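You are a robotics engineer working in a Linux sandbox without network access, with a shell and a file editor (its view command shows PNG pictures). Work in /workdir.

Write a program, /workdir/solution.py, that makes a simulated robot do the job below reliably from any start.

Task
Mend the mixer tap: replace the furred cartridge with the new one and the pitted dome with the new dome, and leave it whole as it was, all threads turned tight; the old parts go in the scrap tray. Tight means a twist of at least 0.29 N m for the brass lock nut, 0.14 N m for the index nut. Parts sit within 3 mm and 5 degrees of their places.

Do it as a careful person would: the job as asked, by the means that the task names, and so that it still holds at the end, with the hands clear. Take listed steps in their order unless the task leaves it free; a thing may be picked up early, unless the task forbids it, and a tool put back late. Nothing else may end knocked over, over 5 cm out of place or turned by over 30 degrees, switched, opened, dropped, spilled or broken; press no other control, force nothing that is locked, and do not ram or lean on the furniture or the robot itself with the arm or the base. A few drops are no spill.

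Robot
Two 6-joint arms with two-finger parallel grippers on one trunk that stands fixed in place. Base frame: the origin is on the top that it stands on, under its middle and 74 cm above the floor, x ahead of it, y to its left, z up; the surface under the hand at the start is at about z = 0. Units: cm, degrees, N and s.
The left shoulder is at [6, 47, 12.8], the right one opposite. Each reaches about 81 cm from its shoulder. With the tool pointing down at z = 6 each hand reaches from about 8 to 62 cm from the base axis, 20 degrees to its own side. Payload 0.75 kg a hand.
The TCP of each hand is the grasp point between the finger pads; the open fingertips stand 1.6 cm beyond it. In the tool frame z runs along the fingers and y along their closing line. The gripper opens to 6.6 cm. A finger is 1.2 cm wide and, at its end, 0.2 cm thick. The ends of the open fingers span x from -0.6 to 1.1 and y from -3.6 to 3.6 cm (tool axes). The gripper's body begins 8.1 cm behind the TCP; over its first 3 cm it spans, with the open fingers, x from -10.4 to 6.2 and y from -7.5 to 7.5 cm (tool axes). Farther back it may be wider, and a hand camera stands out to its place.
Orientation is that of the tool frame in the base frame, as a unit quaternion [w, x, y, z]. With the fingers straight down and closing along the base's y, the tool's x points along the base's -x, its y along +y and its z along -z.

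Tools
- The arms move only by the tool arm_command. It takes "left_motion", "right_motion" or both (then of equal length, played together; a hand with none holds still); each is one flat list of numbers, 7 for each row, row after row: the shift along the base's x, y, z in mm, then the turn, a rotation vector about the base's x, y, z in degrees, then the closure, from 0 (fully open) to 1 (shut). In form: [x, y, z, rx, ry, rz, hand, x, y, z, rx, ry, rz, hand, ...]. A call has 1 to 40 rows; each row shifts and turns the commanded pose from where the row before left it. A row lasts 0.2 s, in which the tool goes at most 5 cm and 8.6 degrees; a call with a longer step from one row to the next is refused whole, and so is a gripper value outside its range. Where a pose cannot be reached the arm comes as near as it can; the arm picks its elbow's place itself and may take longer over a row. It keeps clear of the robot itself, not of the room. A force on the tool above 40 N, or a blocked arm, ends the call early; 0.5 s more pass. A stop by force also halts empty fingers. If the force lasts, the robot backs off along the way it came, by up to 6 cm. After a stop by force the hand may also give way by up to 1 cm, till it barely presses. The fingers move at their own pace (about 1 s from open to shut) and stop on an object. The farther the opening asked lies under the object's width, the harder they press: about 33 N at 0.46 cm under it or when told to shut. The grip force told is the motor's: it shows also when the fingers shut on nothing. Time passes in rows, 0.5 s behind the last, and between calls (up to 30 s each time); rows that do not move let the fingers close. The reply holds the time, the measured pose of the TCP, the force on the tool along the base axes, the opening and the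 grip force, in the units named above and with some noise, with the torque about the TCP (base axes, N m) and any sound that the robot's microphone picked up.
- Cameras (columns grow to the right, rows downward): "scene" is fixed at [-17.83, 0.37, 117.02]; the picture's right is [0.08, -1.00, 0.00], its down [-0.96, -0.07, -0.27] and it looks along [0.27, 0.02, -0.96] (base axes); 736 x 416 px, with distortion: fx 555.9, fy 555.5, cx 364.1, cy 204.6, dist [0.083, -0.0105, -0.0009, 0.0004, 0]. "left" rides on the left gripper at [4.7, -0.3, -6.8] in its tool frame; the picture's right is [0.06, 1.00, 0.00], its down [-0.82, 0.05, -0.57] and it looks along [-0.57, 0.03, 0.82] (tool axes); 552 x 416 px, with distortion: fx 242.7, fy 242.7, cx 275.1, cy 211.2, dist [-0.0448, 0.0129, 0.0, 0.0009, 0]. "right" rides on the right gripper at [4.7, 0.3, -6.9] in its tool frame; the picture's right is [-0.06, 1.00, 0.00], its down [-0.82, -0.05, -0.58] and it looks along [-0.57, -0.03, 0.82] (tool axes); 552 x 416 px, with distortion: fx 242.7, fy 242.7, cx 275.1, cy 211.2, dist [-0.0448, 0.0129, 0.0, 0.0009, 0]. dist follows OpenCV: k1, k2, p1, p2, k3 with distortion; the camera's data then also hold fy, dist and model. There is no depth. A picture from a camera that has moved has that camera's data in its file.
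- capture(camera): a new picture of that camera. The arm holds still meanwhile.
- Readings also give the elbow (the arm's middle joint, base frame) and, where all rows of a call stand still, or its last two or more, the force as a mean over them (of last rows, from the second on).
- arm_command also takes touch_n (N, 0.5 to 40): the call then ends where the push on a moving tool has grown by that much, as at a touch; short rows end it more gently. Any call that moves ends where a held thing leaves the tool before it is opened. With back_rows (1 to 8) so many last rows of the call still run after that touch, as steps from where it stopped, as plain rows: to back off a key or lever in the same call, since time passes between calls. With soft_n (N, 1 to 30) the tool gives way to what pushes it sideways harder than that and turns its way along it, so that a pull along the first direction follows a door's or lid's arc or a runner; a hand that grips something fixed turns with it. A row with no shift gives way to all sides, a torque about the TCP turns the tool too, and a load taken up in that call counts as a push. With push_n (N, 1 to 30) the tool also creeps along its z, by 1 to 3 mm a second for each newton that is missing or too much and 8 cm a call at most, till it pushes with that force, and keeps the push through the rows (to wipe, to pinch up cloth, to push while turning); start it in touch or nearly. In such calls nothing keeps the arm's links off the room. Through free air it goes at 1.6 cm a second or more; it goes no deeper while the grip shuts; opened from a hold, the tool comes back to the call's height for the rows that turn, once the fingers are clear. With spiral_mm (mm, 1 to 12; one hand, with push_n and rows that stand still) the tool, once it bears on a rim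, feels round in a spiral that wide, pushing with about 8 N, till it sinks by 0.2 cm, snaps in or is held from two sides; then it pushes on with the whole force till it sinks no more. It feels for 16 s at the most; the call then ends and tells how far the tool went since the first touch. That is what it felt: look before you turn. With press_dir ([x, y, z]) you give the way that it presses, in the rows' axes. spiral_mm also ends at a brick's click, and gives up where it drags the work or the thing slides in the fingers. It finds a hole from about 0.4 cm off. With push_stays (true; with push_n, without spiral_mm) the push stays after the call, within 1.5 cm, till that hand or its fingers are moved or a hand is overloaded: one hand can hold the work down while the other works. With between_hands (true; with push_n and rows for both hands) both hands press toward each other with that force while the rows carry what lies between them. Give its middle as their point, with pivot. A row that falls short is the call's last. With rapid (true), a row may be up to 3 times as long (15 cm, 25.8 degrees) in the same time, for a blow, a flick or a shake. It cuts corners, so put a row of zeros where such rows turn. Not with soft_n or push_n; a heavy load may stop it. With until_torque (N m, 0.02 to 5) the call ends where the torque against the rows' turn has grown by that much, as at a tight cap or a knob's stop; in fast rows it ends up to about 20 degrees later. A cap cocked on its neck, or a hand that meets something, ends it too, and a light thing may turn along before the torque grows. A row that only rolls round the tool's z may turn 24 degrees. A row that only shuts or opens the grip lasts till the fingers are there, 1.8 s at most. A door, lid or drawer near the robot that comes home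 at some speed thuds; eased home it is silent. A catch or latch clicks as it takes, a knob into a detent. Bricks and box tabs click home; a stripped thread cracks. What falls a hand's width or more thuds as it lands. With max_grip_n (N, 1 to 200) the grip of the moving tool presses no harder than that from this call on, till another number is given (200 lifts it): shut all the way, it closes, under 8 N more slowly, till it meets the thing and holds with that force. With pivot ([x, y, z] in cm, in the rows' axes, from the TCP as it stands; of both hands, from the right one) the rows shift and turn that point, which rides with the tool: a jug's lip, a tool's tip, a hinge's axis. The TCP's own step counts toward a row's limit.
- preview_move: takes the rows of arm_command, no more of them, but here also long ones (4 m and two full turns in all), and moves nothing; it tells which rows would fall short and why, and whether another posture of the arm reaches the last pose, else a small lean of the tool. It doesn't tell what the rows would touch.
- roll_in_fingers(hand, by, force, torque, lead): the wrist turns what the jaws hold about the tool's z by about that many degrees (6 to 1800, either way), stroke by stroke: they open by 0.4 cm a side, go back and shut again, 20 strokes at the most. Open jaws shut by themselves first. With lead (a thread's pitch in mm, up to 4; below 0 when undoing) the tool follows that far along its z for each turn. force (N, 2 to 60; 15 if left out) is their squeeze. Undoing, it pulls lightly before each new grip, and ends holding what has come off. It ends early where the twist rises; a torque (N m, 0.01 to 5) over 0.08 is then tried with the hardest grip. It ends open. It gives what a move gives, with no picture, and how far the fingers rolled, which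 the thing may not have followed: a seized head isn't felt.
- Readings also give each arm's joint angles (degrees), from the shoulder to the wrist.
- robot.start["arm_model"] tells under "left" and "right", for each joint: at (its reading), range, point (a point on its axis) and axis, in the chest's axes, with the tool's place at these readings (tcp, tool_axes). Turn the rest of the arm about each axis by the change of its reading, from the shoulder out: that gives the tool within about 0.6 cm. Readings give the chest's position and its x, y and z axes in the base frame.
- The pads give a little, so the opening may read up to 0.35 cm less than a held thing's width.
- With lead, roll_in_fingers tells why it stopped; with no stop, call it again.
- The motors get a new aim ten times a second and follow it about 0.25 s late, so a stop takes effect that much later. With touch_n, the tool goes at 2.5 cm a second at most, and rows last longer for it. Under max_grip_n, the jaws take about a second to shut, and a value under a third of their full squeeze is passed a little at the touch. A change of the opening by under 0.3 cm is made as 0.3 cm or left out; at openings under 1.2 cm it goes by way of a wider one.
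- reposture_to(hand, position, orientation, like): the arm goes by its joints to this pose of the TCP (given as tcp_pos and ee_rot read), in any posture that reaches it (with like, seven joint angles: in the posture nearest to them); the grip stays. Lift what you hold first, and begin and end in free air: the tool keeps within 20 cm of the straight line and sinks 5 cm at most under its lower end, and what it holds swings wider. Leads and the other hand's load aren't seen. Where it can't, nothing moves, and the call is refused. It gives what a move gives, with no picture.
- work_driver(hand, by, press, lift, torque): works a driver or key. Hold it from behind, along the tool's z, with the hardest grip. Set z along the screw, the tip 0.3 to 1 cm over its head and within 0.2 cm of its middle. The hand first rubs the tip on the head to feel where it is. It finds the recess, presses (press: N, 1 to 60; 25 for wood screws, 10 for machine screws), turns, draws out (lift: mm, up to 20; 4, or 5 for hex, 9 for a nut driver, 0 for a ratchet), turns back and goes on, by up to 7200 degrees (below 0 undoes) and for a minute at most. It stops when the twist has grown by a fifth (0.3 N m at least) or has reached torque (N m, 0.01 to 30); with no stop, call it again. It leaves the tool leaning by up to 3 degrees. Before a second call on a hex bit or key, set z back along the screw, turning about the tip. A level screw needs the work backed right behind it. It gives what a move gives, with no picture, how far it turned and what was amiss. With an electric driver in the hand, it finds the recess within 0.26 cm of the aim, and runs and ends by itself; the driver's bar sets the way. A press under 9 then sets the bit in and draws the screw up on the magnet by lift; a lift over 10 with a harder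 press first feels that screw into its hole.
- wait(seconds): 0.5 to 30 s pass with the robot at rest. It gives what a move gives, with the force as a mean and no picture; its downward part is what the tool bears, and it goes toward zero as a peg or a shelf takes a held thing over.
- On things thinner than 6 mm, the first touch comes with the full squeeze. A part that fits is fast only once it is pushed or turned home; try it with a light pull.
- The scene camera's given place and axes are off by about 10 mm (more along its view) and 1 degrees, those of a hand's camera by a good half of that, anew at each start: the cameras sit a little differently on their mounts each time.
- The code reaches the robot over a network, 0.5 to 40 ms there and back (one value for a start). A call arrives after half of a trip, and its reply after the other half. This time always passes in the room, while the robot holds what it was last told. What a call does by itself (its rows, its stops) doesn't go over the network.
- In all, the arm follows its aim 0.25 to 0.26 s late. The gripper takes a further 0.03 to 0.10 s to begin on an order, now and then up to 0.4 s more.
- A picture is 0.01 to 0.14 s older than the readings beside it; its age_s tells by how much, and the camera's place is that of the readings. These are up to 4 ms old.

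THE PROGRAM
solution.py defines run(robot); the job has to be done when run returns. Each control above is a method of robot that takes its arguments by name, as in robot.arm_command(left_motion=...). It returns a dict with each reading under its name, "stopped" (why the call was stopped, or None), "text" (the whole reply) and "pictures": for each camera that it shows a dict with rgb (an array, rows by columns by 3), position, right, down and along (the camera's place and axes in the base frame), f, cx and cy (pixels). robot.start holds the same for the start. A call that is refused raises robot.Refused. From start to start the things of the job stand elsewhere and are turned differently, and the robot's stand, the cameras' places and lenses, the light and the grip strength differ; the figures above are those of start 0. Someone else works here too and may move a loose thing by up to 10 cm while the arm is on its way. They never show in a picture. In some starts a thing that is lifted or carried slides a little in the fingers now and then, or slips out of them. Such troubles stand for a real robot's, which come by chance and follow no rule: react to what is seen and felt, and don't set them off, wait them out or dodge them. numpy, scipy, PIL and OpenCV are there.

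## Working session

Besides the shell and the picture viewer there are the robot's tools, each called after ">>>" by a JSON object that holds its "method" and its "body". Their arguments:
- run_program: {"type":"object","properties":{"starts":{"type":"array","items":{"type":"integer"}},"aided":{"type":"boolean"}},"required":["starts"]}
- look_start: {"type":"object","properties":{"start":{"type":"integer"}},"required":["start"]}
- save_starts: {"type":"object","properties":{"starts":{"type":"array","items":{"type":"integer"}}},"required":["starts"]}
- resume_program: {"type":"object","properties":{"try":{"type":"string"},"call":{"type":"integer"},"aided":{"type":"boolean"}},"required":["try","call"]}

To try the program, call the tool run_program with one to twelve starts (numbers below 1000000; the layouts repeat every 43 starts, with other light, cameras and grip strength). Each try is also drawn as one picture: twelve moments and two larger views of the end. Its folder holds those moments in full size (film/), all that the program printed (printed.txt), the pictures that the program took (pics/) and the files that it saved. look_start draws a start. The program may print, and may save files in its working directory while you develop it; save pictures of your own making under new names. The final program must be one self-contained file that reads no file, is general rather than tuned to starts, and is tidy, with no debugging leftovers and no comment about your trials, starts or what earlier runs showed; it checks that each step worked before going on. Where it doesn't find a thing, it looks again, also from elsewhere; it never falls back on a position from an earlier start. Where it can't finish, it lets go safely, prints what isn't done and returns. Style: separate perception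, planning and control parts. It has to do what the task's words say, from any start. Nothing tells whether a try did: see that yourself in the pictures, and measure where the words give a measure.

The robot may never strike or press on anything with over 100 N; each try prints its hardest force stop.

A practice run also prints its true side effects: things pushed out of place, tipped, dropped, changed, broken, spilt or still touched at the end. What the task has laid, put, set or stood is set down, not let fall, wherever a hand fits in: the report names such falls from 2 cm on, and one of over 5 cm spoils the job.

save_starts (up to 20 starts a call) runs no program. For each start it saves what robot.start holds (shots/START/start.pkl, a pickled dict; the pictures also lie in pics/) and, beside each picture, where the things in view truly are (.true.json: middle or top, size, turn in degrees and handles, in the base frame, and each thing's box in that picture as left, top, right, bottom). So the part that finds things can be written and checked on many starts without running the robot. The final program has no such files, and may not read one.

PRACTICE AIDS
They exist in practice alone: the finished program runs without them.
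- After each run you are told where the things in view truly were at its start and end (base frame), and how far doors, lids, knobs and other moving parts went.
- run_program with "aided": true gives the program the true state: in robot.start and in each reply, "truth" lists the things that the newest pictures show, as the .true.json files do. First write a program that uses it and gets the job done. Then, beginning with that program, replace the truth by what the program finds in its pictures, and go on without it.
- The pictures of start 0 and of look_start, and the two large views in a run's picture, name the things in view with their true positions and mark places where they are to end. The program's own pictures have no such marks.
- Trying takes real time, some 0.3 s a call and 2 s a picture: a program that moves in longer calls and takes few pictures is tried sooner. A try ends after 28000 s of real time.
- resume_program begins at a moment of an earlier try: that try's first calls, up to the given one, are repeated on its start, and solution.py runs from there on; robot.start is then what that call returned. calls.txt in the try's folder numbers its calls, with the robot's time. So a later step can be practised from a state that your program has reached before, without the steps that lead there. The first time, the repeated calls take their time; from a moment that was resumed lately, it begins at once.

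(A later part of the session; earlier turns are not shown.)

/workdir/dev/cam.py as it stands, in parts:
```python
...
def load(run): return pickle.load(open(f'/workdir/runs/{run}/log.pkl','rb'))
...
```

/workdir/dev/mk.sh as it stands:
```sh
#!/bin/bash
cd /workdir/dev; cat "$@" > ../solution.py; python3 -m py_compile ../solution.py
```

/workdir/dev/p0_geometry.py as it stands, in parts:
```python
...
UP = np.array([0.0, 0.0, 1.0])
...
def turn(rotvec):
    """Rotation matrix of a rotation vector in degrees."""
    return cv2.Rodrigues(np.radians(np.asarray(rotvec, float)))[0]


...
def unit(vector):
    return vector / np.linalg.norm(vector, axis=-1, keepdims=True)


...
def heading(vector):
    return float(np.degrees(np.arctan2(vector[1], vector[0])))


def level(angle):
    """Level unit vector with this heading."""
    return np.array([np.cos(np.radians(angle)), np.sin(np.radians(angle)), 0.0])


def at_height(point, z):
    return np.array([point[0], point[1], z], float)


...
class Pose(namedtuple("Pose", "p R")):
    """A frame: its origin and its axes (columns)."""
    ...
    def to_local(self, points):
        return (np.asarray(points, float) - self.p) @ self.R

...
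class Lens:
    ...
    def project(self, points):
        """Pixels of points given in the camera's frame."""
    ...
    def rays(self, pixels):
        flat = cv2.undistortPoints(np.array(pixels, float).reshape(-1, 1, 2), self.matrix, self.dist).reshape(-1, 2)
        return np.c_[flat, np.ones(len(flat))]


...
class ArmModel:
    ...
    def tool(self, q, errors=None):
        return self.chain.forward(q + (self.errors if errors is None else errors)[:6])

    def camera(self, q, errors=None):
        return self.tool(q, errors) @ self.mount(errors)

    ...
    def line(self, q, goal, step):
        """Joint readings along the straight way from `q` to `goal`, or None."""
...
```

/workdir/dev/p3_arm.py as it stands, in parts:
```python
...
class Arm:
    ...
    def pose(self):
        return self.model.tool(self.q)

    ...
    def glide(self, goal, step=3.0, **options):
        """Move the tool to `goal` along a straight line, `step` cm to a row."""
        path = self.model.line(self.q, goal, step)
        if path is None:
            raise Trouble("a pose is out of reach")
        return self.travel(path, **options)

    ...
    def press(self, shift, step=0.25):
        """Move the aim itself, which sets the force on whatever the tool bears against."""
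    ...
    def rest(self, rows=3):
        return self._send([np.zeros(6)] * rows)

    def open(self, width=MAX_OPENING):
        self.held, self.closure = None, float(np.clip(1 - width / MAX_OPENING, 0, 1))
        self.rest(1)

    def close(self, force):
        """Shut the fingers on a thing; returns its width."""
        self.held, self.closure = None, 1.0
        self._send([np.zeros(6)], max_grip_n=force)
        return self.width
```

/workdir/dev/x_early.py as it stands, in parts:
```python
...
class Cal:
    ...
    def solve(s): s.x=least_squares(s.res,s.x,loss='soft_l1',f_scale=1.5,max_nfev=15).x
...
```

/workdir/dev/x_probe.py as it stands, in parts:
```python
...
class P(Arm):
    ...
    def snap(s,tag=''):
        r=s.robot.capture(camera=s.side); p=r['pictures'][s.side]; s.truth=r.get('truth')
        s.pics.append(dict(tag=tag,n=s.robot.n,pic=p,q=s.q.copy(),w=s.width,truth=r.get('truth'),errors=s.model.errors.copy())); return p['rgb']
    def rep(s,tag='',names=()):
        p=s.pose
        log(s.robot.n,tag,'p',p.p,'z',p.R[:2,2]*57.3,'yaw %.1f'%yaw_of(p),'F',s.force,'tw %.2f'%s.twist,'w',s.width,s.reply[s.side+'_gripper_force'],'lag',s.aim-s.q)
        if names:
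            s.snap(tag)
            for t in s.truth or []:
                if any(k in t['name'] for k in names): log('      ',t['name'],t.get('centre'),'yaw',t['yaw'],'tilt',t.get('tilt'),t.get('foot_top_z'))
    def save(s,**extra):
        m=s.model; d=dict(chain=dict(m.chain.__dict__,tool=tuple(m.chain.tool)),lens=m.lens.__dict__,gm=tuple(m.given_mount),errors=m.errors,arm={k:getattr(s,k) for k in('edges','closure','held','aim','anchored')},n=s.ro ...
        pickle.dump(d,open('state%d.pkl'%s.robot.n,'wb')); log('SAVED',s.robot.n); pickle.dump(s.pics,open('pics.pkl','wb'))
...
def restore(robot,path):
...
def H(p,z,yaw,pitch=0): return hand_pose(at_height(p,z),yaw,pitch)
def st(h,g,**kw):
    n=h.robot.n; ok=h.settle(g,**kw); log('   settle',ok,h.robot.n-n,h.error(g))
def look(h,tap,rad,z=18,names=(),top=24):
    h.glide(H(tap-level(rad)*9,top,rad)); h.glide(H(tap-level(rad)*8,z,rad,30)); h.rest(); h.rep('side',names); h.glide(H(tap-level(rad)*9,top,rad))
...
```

View /workdir/view/b.png

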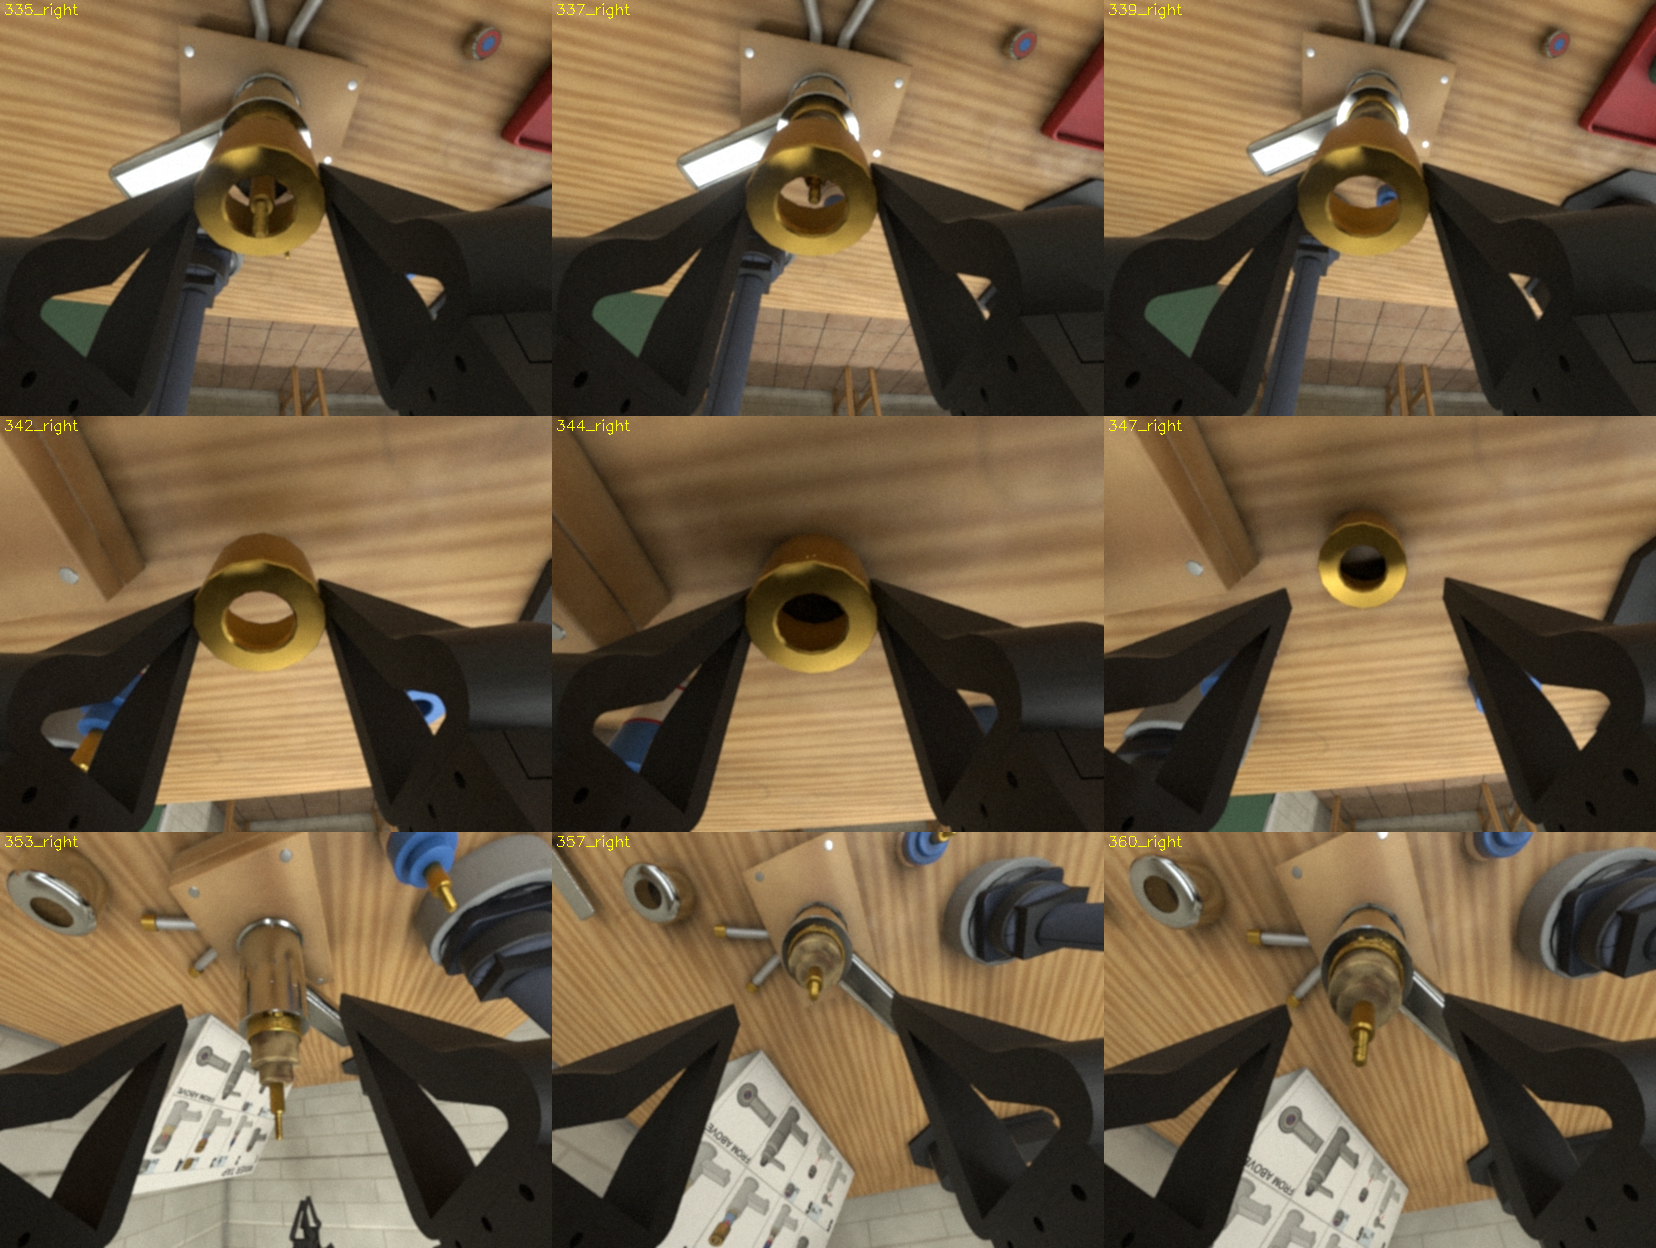

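```bash
cd /workdir; cat > dev/x_run.py <<'E'
def run(robot):
    h,X=restore(robot,'/workdir/runs/016_start0/state315.pkl')
    tap=X['tap']; rad=73
    st(h,H(tap,18.5,rad)); h.glide(H(tap,16.1,rad),step=.5); st(h,H(tap,16.1,rad)); h.rep('at',['furred'])
    h.held=h.close(30); h.rep('gripped',['furred'])
    for i in range(12):
        h.press([0,0,.25]); h.rep('pull',['furred'] if i%3==2 else [])
        if h.pose.p[2]>17: break
    for z in (18,19,20,22,24): h.glide(H(tap,z,rad),step=.5); h.rep('lift',['furred'])
    A=np.array([24,-38.5,0]); h.glide(H(A,24,30)); h.glide(H(A,9,30)); h.rep('low',['furred']); h.glide(H(A,6.4,30),step=.5); h.rep('down',['furred']); h.glide(H(A,5.8,30),step=.3); h.rep('down',['furred'])
    h.open(5); h.glide(H(A,14,30),step=1); h.rep('let go',['furred']); h.open(); h.glide(H(A,24,30)); h.save(**X)
    look(h,tap,rad,17,['furred']); h.glide(H(tap,24,rad)); h.rest(); h.rep('over',['furred']); 
    for dx,z,yaw,pitch in((0,17,0,0),(3,17,0,0),(4,20,0,0),(0,18,90,0),(0,18,-90,0)):
        h.glide(H(tap+level(rad)*dx,z,rad+yaw,pitch)); h.rest(); h.snap('bore')
    h.glide(H(tap,24,rad)); h.save(**X)
E
dev/mk.sh p0_geometry.py p3_arm.py x_probe.py x_run.py
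```

```text
(no output)
```

>>> {"method": "resume_program", "body": {"try": "runs/016_start0", "call": 315, "aided": true}}

```text
start 0: the program ran to its end; ended at 416 s after 64 calls; force stops 0; side effects: none; picture: runs/017_start0/film.png
truly, at the start (base frame, cm): new cartridge middle [7.4, -9.0, 5.0], turned -125.0 degrees; new dome middle [33.2, -14.1, 2.2], turned -94.0 degrees; tap lever middle [17.3, -2.0, 19.0], turned -150.0 degrees; index nut middle [19.0, -5.0, 20.5], turned -150.0 degrees; pitted dome middle [19.0, -5.0, 15.1], turned -150.0 degrees; mixer scrap top [26.5, -38.0, 0.4], turned -91.0 degrees; tap leaflet middle [41.9, 30.2, 13.3], turned -86.0 degrees; scrap tray middle [26.5, -38.0, 1.3], turned -91.0 degrees; large float middle [0.0, -29.0, 1.3], turned -79.0 degrees
truly, at the end (base frame, cm): new cartridge middle [7.4, -9.0, 5.0], turned -125.0 degrees; new dome middle [33.2, -14.1, 2.2], turned -94.0 degrees; brass lock nut middle [13.5, -19.5, 1.7], turned -57.0 degrees; tap lever middle [41.4, -20.6, 1.7], turned 180.0 degrees; index nut middle [27.6, -23.1, 0.8], turned 66.0 degrees; furred cartridge middle [23.7, -37.8, 5.4], turned 167.0 degrees; tap leaflet middle [41.9, 30.2, 13.3], turned -86.0 degrees; large float middle [0.0, -29.0, 1.3], turned -79.0 degrees; scrap tray middle [26.5, -38.0, 1.3], turned -91.0 degrees
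```

```bash
cd /workdir; dev/L; dev/M 12 4 .8
```

```text
/workdir/runs/017_start0
   settle True 2 [0.01 0.02 0.08]
   settle True 6 [-0.03  0.02 -0.11]
324 at p [20.07 -5.59 16.21] z [ 0.05 -0.07] yaw 73.0 F [ 0.1 -0.8 -4.2] tw 0.06 w 6.55 0.1 lag [-0.25 -1.81 -0.46  0.27 -0.41  0.17]
       furred cartridge [19.0, -5.0, 15.6] yaw -150.0 tilt 0 [10.6, 20.6]
326 gripped p [20.03 -5.59 16.23] z [-0.02 -0.08] yaw 72.9 F [-1.  -2.2 -0.7] tw 0.03 w 3.38 33.2 lag [-0.27 -1.82 -0.42  0.2  -0.48  0.07]
       furred cartridge [19.0, -5.0, 15.6] yaw -150.0 tilt 0 [10.6, 20.6]
328 pull p [20.02 -5.6  16.25] z [-0.06 -0.07] yaw 72.9 F [-1.1 -3.1 -5.4] tw 0.10 w 3.38 33.1 lag [-0.26 -1.83 -0.84  0.16 -0.04  0.11]
329 pull p [20.01 -5.64 16.36] z [-0.13 -0.29] yaw 72.9 F [-2.2 -4.3 -5.4] tw 0.10 w 3.38 33.0 lag [-0.25 -1.92 -0.98  0.16 -0.05  0.15]
330 pull p [20.02 -5.64 16.62] z [-0.14 -0.31] yaw 72.8 F [ -3.   -6.  -13.3] tw 0.13 w 3.38 33.2 lag [-0.24 -1.91 -0.97  0.16 -0.08  0.08]
       furred cartridge [19.0, -5.1, 16.0] yaw -150.0 tilt 0 [11.0, 21.0]
332 pull p [20.   -5.63 16.83] z [-0.18 -0.42] yaw 72.8 F [ -1.6  -4.7 -12.3] tw 0.11 w 3.38 32.7 lag [-0.27 -1.97 -0.97  0.14 -0.15  0.12]
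333 pull p [20.   -5.61 17.04] z [-0.18 -0.39] yaw 72.7 F [ -1.6  -5.3 -13.2] tw 0.12 w 3.38 33.5 lag [-0.28 -1.97 -1.05  0.13 -0.05  0.06]
334 lift p [20.01 -5.63 17.41] z [-0.23 -0.57] yaw 73.0 F [ -2.   -3.2 -13. ] tw -0.10 w 3.38 32.7 lag [-0.26 -2.21 -1.08 -0.1   0.01 -0.39]
       furred cartridge [19.0, -5.1, 16.8] yaw -150.0 tilt 0 [11.8, 21.8]
336 lift p [20.05 -5.61 18.56] z [-0.18 -0.71] yaw 73.0 F [ -1.7  -2.1 -12.2] tw -0.07 w 3.38 32.7 lag [-0.27 -2.59 -1.04 -0.   -0.2  -0.39]
       furred cartridge [19.0, -5.1, 17.9] yaw -150.0 tilt 0 [12.9, 22.9]
338 lift p [20.07 -5.5  20.59] z [0.21 0.7 ] yaw 73.0 F [ 1.1  0.8 -3.7] tw 0.01 w 3.38 32.9 lag [-0.25 -2.08 -0.4   0.2  -0.4  -0.39]
       furred cartridge [19.0, -4.9, 20.0] yaw -150.0 tilt 1 [14.9, 25.0]
340 lift p [20.   -5.45 21.84] z [-0.31  0.07] yaw 73.0 F [-2.9 -8.8 -4.3] tw -0.00 w 3.38 32.9 lag [-0.21 -0.63 -0.56 -0.09 -0.16 -0.39]
       furred cartridge [19.0, -4.9, 21.2] yaw -150.0 tilt 0 [16.2, 26.2]
342 lift p [20.1  -5.55 23.99] z [ 0.06 -0.06] yaw 73.0 F [-1.8 -8.3 -5.3] tw -0.04 w 3.38 33.1 lag [ 0.37 -0.67 -0.42 -0.01 -0.29 -0.39]
       furred cartridge [19.1, -5.0, 23.4] yaw -150.0 tilt 0 [18.4, 28.4]
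345 low p [ 24.05 -38.55   9.14] z [0.14 0.17] yaw 29.7 F [0.5 0.9 2. ] tw -0.01 w 3.38 32.9 lag [-0.36  0.01  0.47 -0.12 -0.67 -0.49]
       furred cartridge [23.7, -37.9, 8.6] yaw 167.0 tilt 1 [3.6, 13.6]
347 down p [ 23.85 -38.43   6.38] z [0.2  0.12] yaw 30.4 F [ 1.2 -0.7  2. ] tw -0.01 w 3.38 33.0 lag [ 0.03  0.31  0.09 -0.12 -0.41 -0.39]
       furred cartridge [23.5, -37.8, 5.8] yaw 167.0 tilt 1 [0.8, 10.9]
349 down p [ 23.96 -38.44   5.93] z [0.2 0.1] yaw 29.9 F [-3.6 -0.9 12.8] tw 0.08 w 3.38 32.8 lag [-0.66  0.57  0.18 -0.1  -0.61 -0.1 ]
       furred cartridge [23.6, -37.8, 5.4] yaw 167.0 tilt 0 [0.4, 10.4]
352 let go p [ 23.91 -38.67  14.25] z [ 0.42 -0.09] yaw 29.7 F [-0.1 -0.2 -4. ] tw -0.01 w 4.97 0.0 lag [-0.52 -0.77 -0.41  0.17 -0.55 -0.74]
       furred cartridge [23.7, -37.8, 5.4] yaw 167.0 tilt 0 [0.4, 10.4]
SAVED 355
358 side p [ 17.88 -13.13  17.32] z [ 8.76 27.83] yaw 72.9 F [1.1 5.  2.1] tw 0.03 w 6.59 0.0 lag [-0.39 -1.19  0.23  0.34 -0.39 -0.62]
       furred cartridge [23.7, -37.8, 5.4] yaw 167.0 tilt 0 [0.4, 10.4]
362 over p [20.16 -5.48 23.83] z [-0.18 -0.45] yaw 73.0 F [-2.6 -9.4 -4.5] tw 0.07 w 6.59 0.0 lag [ 0.43 -0.91 -0.11 -0.05 -0.46  0.11]
       furred cartridge [23.7, -37.8, 5.4] yaw 167.0 tilt 0 [0.4, 10.4]
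SAVED 379
```

View /workdir/view/b.png

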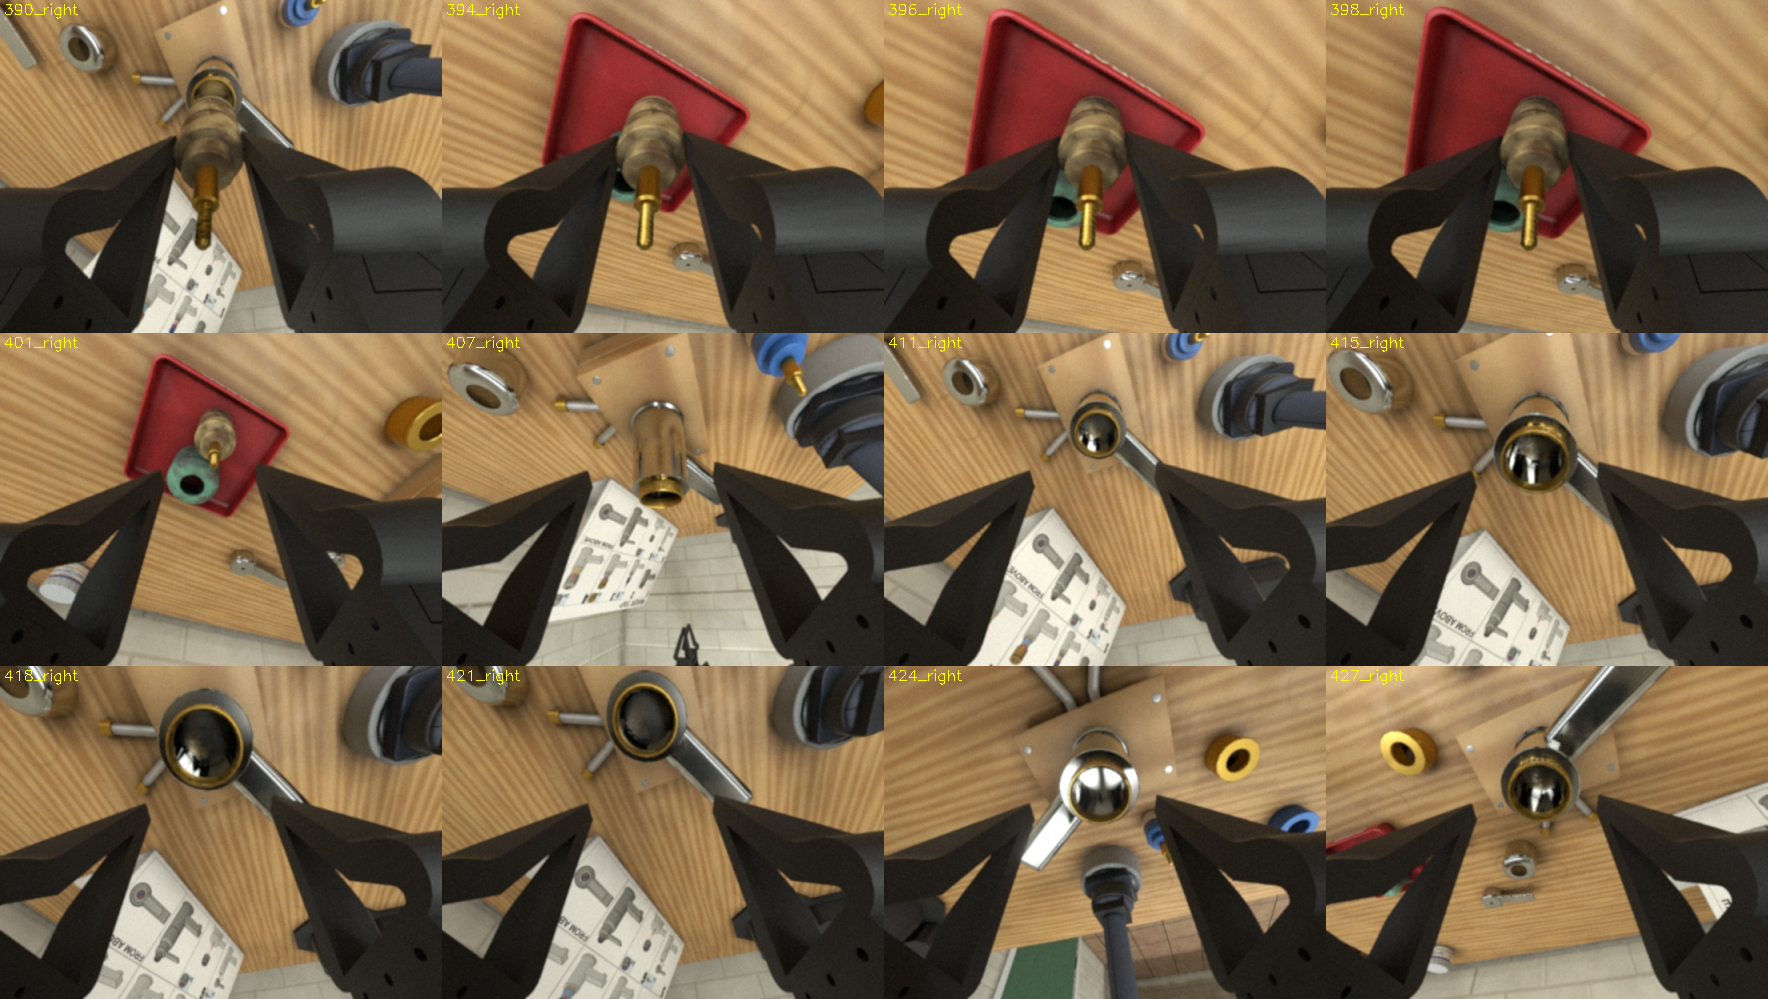

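```bash
cd /workdir; cat > dev/lib.py <<'E'
import pickle,glob,numpy as np,cv2,json
exec(open('/workdir/dev/p0_geometry.py').read())
np.set_printoptions(precision=2,suppress=True,linewidth=200)
def mk(cls,d):
    o=cls.__new__(cls); o.__dict__=dict(d); return o
def model_of(path):
    d=pickle.load(open(path,'rb')); ch=mk(Chain,d['chain']); ch.tool=Pose(*ch.tool); ch.side='right'
    if 'cal' in d:
        x=d['cal']['x']; return mk(ArmModel,dict(chain=ch,lens=mk(Lens,d['lens']),given_mount=Pose(*d['m0']),errors=x[:12].copy())),dict(tap=d['cal']['tap0']+[x[12],x[13],0])
    return mk(ArmModel,dict(chain=ch,lens=mk(Lens,d['lens']),given_mount=Pose(*d['gm']),errors=d['errors'])),d['extra']
def pics(run):
    st=sorted(glob.glob(f'/workdir/runs/{run}*/state*.pkl'))[-1]; m,X=model_of(st)
    P=pickle.load(open(st.rsplit('/',1)[0]+'/pics.pkl','rb'))
    for p in P: p['cam']=m.camera(p['q']); p['rgb']=p['pic']['rgb']; p['lens']=m.lens; p['tool']=m.tool(p['q'])
    return P,m,X
def proj(p,X): return p['lens'].project(p['cam'].to_local(X))
def ray(p,uv): return unit(p['lens'].rays(uv)@p['cam'].R.T)
def onz(p,uv,z):
    d=ray(p,uv); return p['cam'].p+d*((z-p['cam'].p[2])/d[:,2])[:,None]
def plane(p,o,a,b,w,h,s=20):
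    """resample picture on the plane o+a*u+b*v, u in -w..w, v in -h..h (v up)"""
    U,V=np.meshgrid(np.arange(-w,w,1/s),np.arange(h,-h,-1/s)); X=o+U[...,None]*a+V[...,None]*b
    L=p['cam'].to_local(X); uv=p['lens'].project(L).astype(np.float32); uv[L[...,2]<1]=-9
    return cv2.remap(p['rgb'],uv[...,0],uv[...,1],cv2.INTER_CUBIC)
def gridded(im,s,u0,v0,every=1,col=(0,255,255)):
    im=np.ascontiguousarray(im); H,W=im.shape[:2]; ov=im.copy()
    for k in np.arange(np.ceil(u0/every)*every,u0+W/s,every):
        x=int(round((k-u0)*s)); cv2.line(ov,(x,0),(x,H),col,1); cv2.putText(im,'%g'%round(k,2),(x+2,12),0,.4,(255,255,255),1)
    for k in np.arange(np.floor(v0/every)*every,v0-H/s,-every):
        y=int(round((v0-k)*s)); cv2.line(ov,(0,y),(W,y),col,1); cv2.putText(im,'%g'%round(k,2),(2,y-2),0,.4,(255,255,255),1)
    return cv2.addWeighted(im,.78,ov,.22,0)
def show(ims,path='/workdir/view/a.png',cols=3):
    H=max(i.shape[0] for i in ims); W=max(i.shape[1] for i in ims); rows=(len(ims)+cols-1)//cols; out=np.zeros((rows*H,cols*W,3),np.uint8)
    for k,i in enumerate(ims): out[k//cols*H:k//cols*H+i.shape[0],k%cols*W:k%cols*W+i.shape[1]]=i
    cv2.imwrite(path,out[...,::-1])
def tri(*obs):
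    A=np.zeros((3,3)); b=np.zeros(3)
    for p,uv in obs:
        d=ray(p,[uv])[0]; M=np.eye(3)-np.outer(d,d); A+=M; b+=M@p['cam'].p
    return np.linalg.solve(A,b)
E
python3 - <<'E'
import sys; sys.path.insert(0,'/workdir/dev')
from lib import *
P,m,X=pics('017'); print([(i,p['n'],p['tag']) for i,p in enumerate(P)])
ims=[]
for i in (-7,-6,-2,-1):
    p=P[i]; ims.append(gridded(plane(p,np.array([10,-2,0.]),np.array([1,0,0]),np.array([0,1,0]),28,22,14),14,-18,20,5))
show(ims,cols=2)
E
```

```text
[(0, 325, 'at'), (1, 327, 'gripped'), (2, 331, 'pull'), (3, 335, 'lift'), (4, 337, 'lift'), (5, 339, 'lift'), (6, 341, 'lift'), (7, 343, 'lift'), (8, 346, 'low'), (9, 348, 'down'), (10, 350, 'down'), (11, 353, 'let go'), (12, 359, 'side'), (13, 363, 'over'), (14, 366, 'bore'), (15, 369, 'bore'), (16, 372, 'bore'), (17, 375, 'bore'), (18, 378, 'bore')]
```

View /workdir/view/a.png

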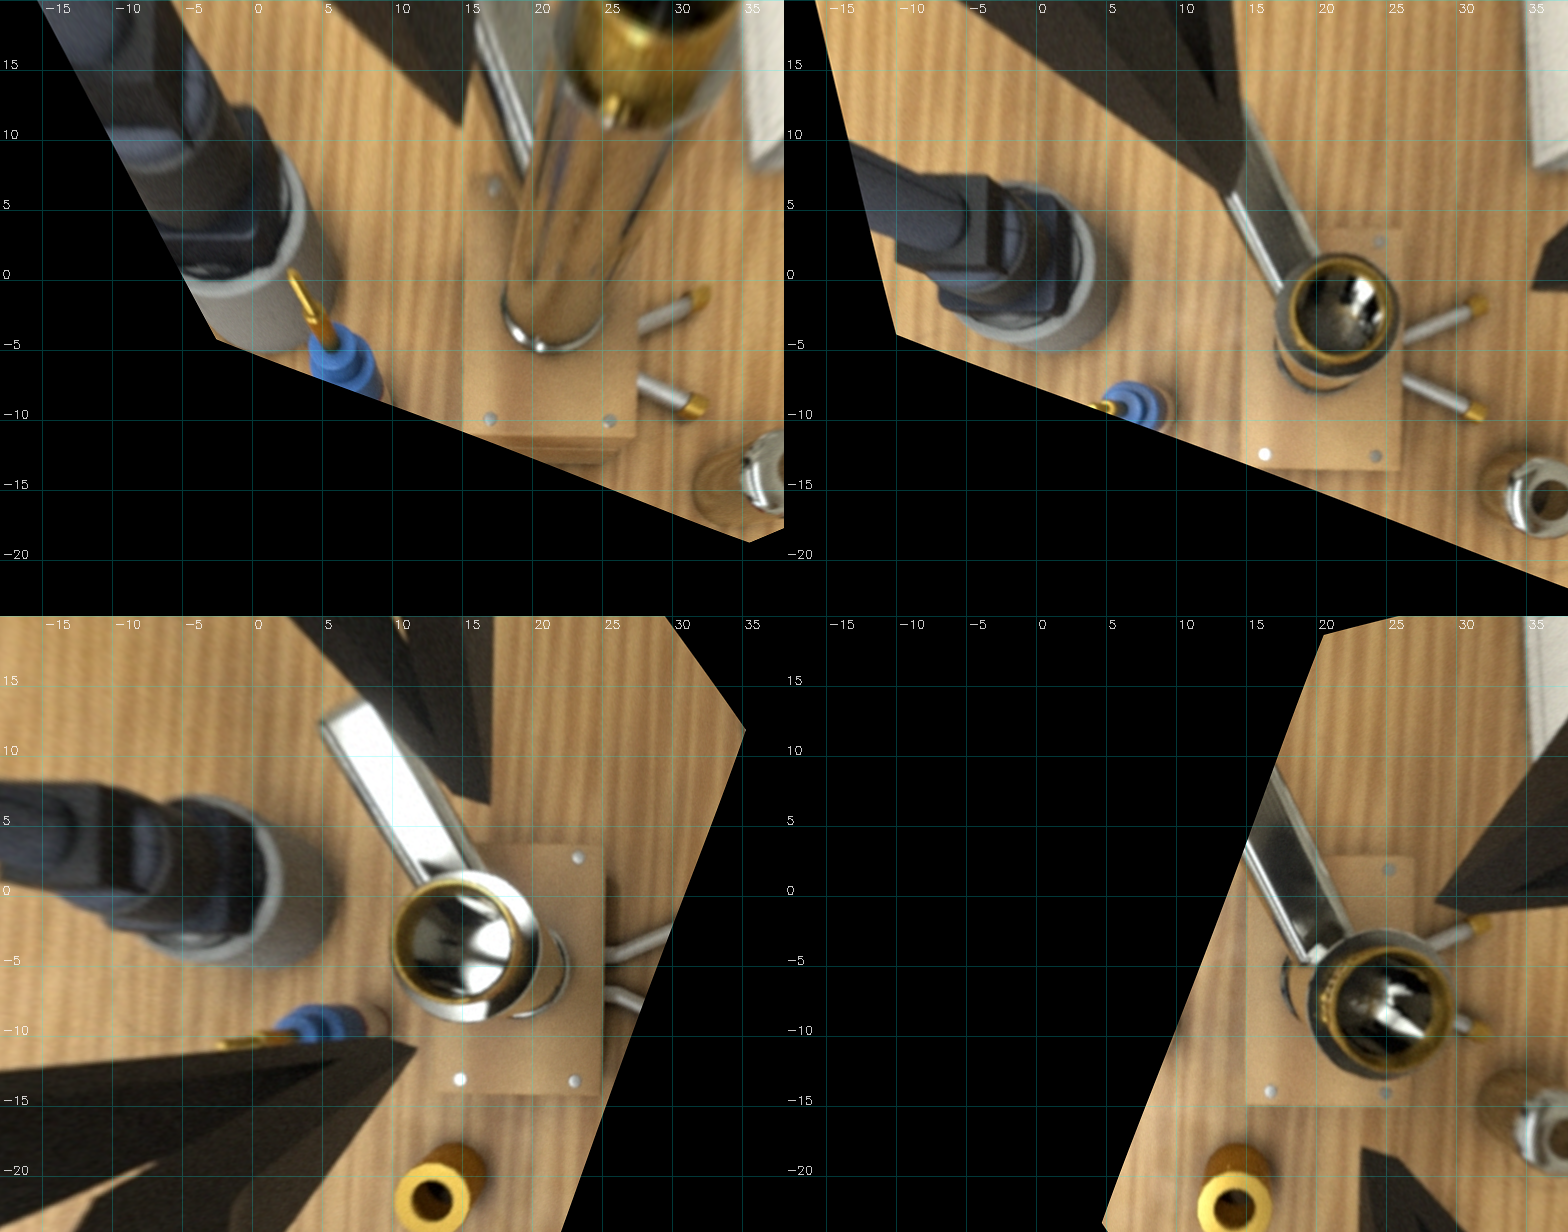

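```bash
cd /workdir; python3 - <<'E'
import sys; sys.path.insert(0,'/workdir/dev')
from lib import *
P,m,X=pics('016'); tap=X['tap']; print([(i,p['n'],p['tag']) for i,p in enumerate(P)],tap)
P2,_,_=pics('017'); P3,_,_=pics('012'); P4,_,_=pics('011'); print([(i,p['n'],p['tag']) for i,p in enumerate(P3)]); print([(i,p['n'],p['tag']) for i,p in enumerate(P4)])
ims=[]
def side(p,o,zc,w,h,s):
    v=unit((o-p['cam'].p)*[1,1,0]); a=np.cross(v,UP)
    print('elev',np.degrees(np.arctan2(p['cam'].p[2]-zc,np.linalg.norm((o-p['cam'].p)[:2]))))
    return gridded(plane(p,at_height(o,zc),a,UP,w,h,s),s,-w,zc+h,1)
ims.append(side(P[-3],tap,13,4,9,50)); ims.append(side(P2[12],tap,13,4,9,50)); ims.append(side([p for p in P3 if p['tag']=='side'][0],tap,13,4,9,50))
a=level(118.5)
ims.append(gridded(plane(P[8],at_height(tap+a*7,9),a,UP,9,9,40),40,-2,18,1))
show(ims,cols=4)
E
```

```text
[(0, 245, 'pulled'), (1, 254, 'pulled'), (2, 264, 'pulled'), (3, 278, 'pulled'), (4, 287, 'pulled'), (5, 289, 'lift'), (6, 291, 'lift'), (7, 293, 'lift'), (8, 295, 'lift'), (9, 298, 'low'), (10, 300, 'down'), (11, 303, 'let go'), (12, 308, 'side'), (13, 312, 'over'), (14, 315, 'over')] [20.04 -5.57  0.  ]
[(0, 162, 'up'), (1, 168, 'low'), (2, 171, 'down'), (3, 174, 'let go'), (4, 179, 'over dome'), (5, 182, 'side'), (6, 189, ''), (7, 194, 'at dome'), (8, 196, 'gripped'), (9, 200, 'pull'), (10, 204, 'pull')]
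[(0, 102, 'lifted'), (1, 104, 'turned'), (2, 114, 'low'), (3, 122, 'down'), (4, 125, 'let go'), (5, 129, 'over lever'), (6, 132, 'side'), (7, 145, 'at lever'), (8, 147, 'gripped'), (9, 151, 'pull'), (10, 155, 'pull'), (11, 159, 'pull')]
elev 27.13843635370063
elev 27.200039967682496
elev 22.90637450723257
```

View /workdir/view/a.png

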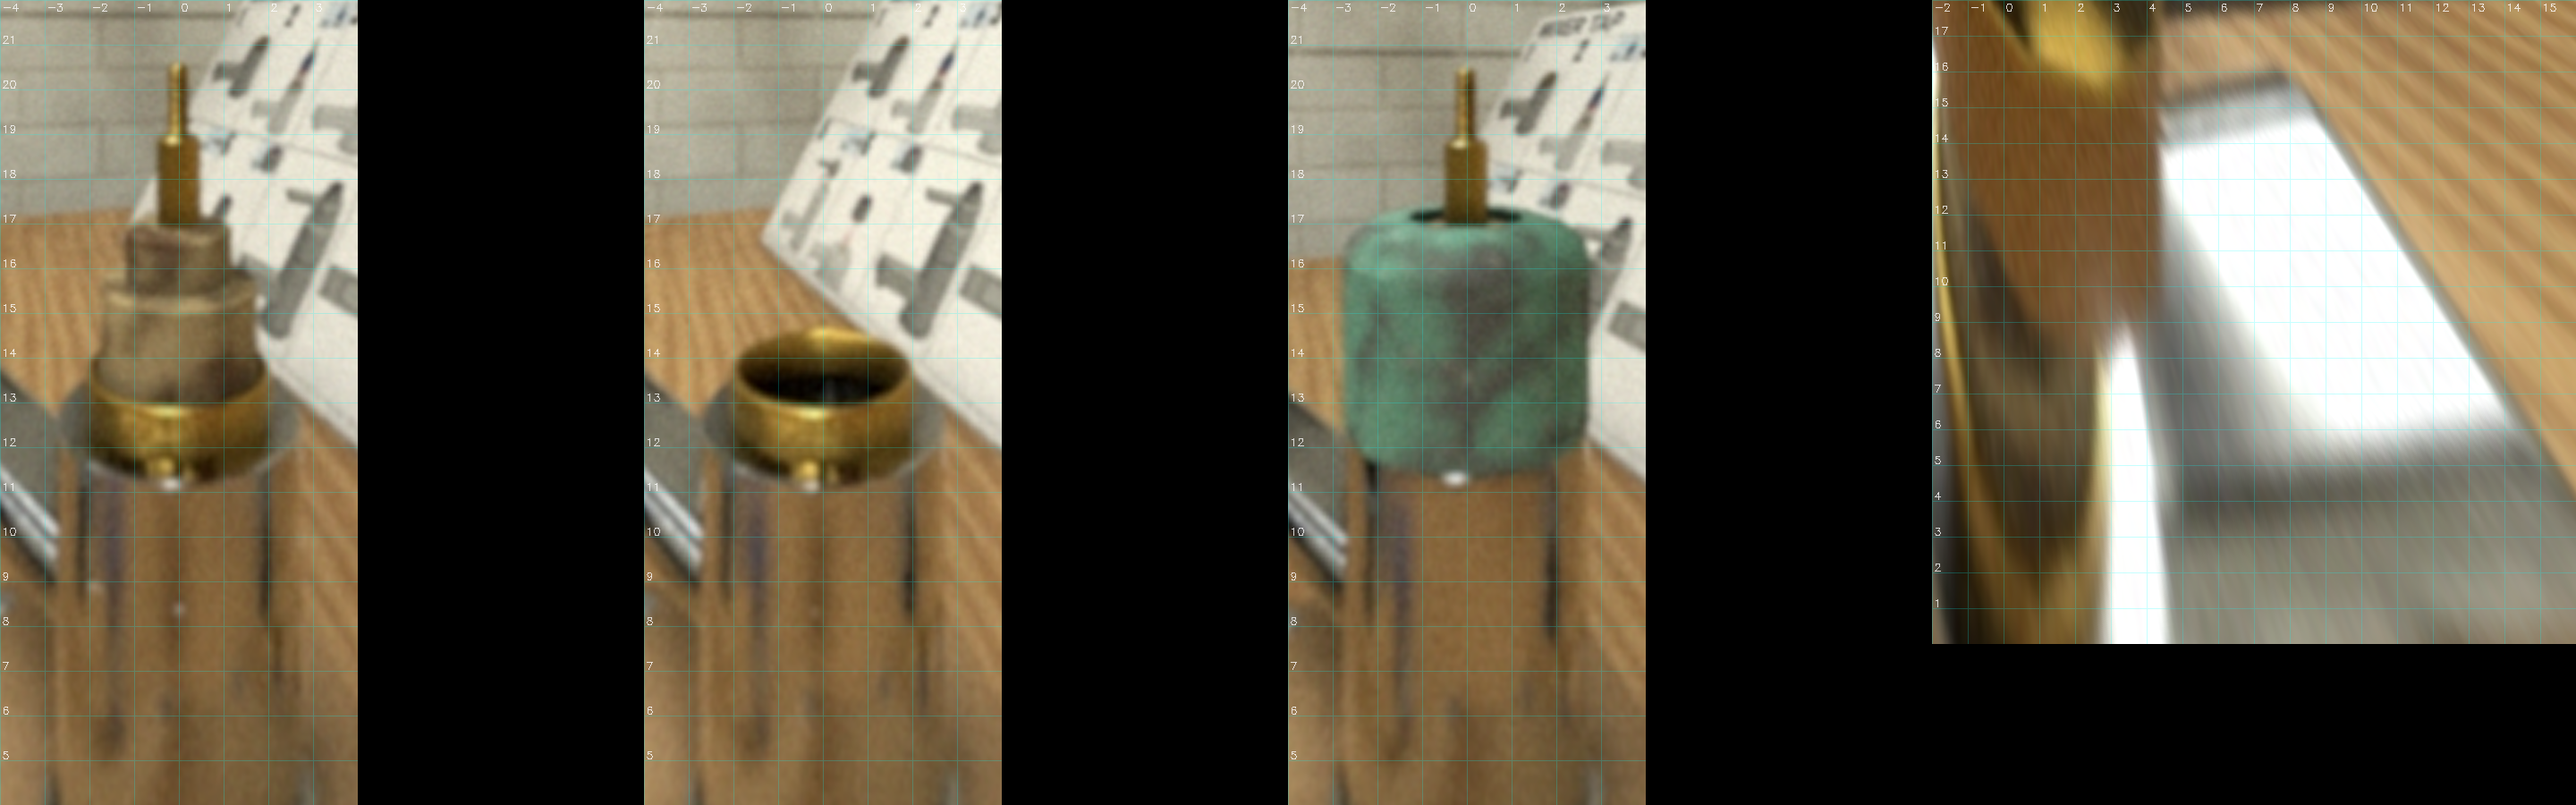

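```bash
cd /workdir; cat >> dev/x_probe.py <<'E'
def gauge(h,tap,true_tap):
    s=h.chain.shoulder*[1,1,0]; a=heading(tap-s)-heading(np.array([*true_tap,0])-s)
    return lambda p: turn(UP*a)@(np.array([p[0],p[1],0.])-s)+s
def sink(h,tap,z0,z1,yaw,st=.2,names=(),fmax=22):
    for i,z in enumerate(np.arange(z0,z1-1e-6,-st)):
        if i==0: h.glide(H(tap,z,yaw),step=.3,learn=False)
        else: h.press([0,0,-st])
        h.rep('sink %.2f'%z,names if i%3==2 else ())
        if h.force[2]>fmax: break
E
cat > dev/x_run.py <<'E'
def run(robot):
    h,X=restore(robot,'/workdir/runs/017_start0/state379.pkl')
    tap=X['tap']; rad=73; G=gauge(h,tap,(19,-5))
    c=G((7.4,-9)); y=heading(c-h.chain.shoulder)+0
    h.glide(H(c-level(y)*10,24,y)); h.rest(); h.snap('far'); h.glide(H(c-level(y)*9,8,y,25)); h.rest(); h.snap('side'); h.glide(H(c-level(y)*9,15,y)); y=-10
    h.glide(H(c-level(90)*9,15,y));h.glide(H(c,14,y)); h.rest(); h.snap('over'); h.glide(H(c,8,y),step=1); st(h,H(c,8,y),within=.08); h.glide(H(c,5.6,y),step=.5); st(h,H(c,5.6,y)); h.rep('at',['new cart'])
    h.held=h.close(30); h.rep('gripped',['new cart']); h.glide(H(c,9,y),step=.5); h.rep('lifted',['new cart']); h.glide(H(c,23,y)); h.glide(H(tap,23,rad)); h.rep('over',['new cart'])
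    h.glide(H(tap,20.2,rad),step=.5); st(h,H(tap,20.1,rad),point=(0,0,5.6)); h.rep('over',['new cart']); h.save(**X)
    sink(h,tap,19.8,14.5,rad,.25,['new cart'],28); h.rep('end',['new cart']); h.save(**X)
E
dev/mk.sh p0_geometry.py p3_arm.py x_probe.py x_run.py
```

```text
(no output)
```

>>> {"method": "resume_program", "body": {"try": "runs/017_start0", "call": 379, "aided": true}}

```text
start 0: the program ran to its end; ended at 473 s after 62 calls; force stops 0; side effects: mixer cartridge is still touched; picture: runs/018_start0/film.png
truly, at the start (base frame, cm): new cartridge middle [7.4, -9.0, 5.0], turned -125.0 degrees; new dome middle [33.2, -14.1, 2.2], turned -94.0 degrees; tap lever middle [17.3, -2.0, 19.0], turned -150.0 degrees; index nut middle [19.0, -5.0, 20.5], turned -150.0 degrees; pitted dome middle [19.0, -5.0, 15.1], turned -150.0 degrees; mixer scrap top [26.5, -38.0, 0.4], turned -91.0 degrees; tap leaflet middle [41.9, 30.2, 13.3], turned -86.0 degrees; scrap tray middle [26.5, -38.0, 1.3], turned -91.0 degrees; large float middle [0.0, -29.0, 1.3], turned -79.0 degrees
truly, at the end (base frame, cm): new cartridge middle [19.0, -5.1, 16.1], turned -43.0 degrees; new dome middle [33.2, -14.1, 2.2], turned -94.0 degrees; brass lock nut middle [13.5, -19.5, 1.7], turned -57.0 degrees; tap lever middle [41.4, -20.6, 1.7], turned 180.0 degrees; index nut middle [27.6, -23.1, 0.8], turned 66.0 degrees; furred cartridge middle [23.7, -37.8, 5.4], turned 167.0 degrees; pitted dome middle [29.0, -37.8, 2.6], turned 174.0 degrees; tap leaflet middle [41.9, 30.2, 13.3], turned -86.0 degrees; large float middle [0.0, -29.0, 1.3], turned -79.0 degrees; scrap tray middle [26.5, -38.0, 1.3], turned -91.0 degrees
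```

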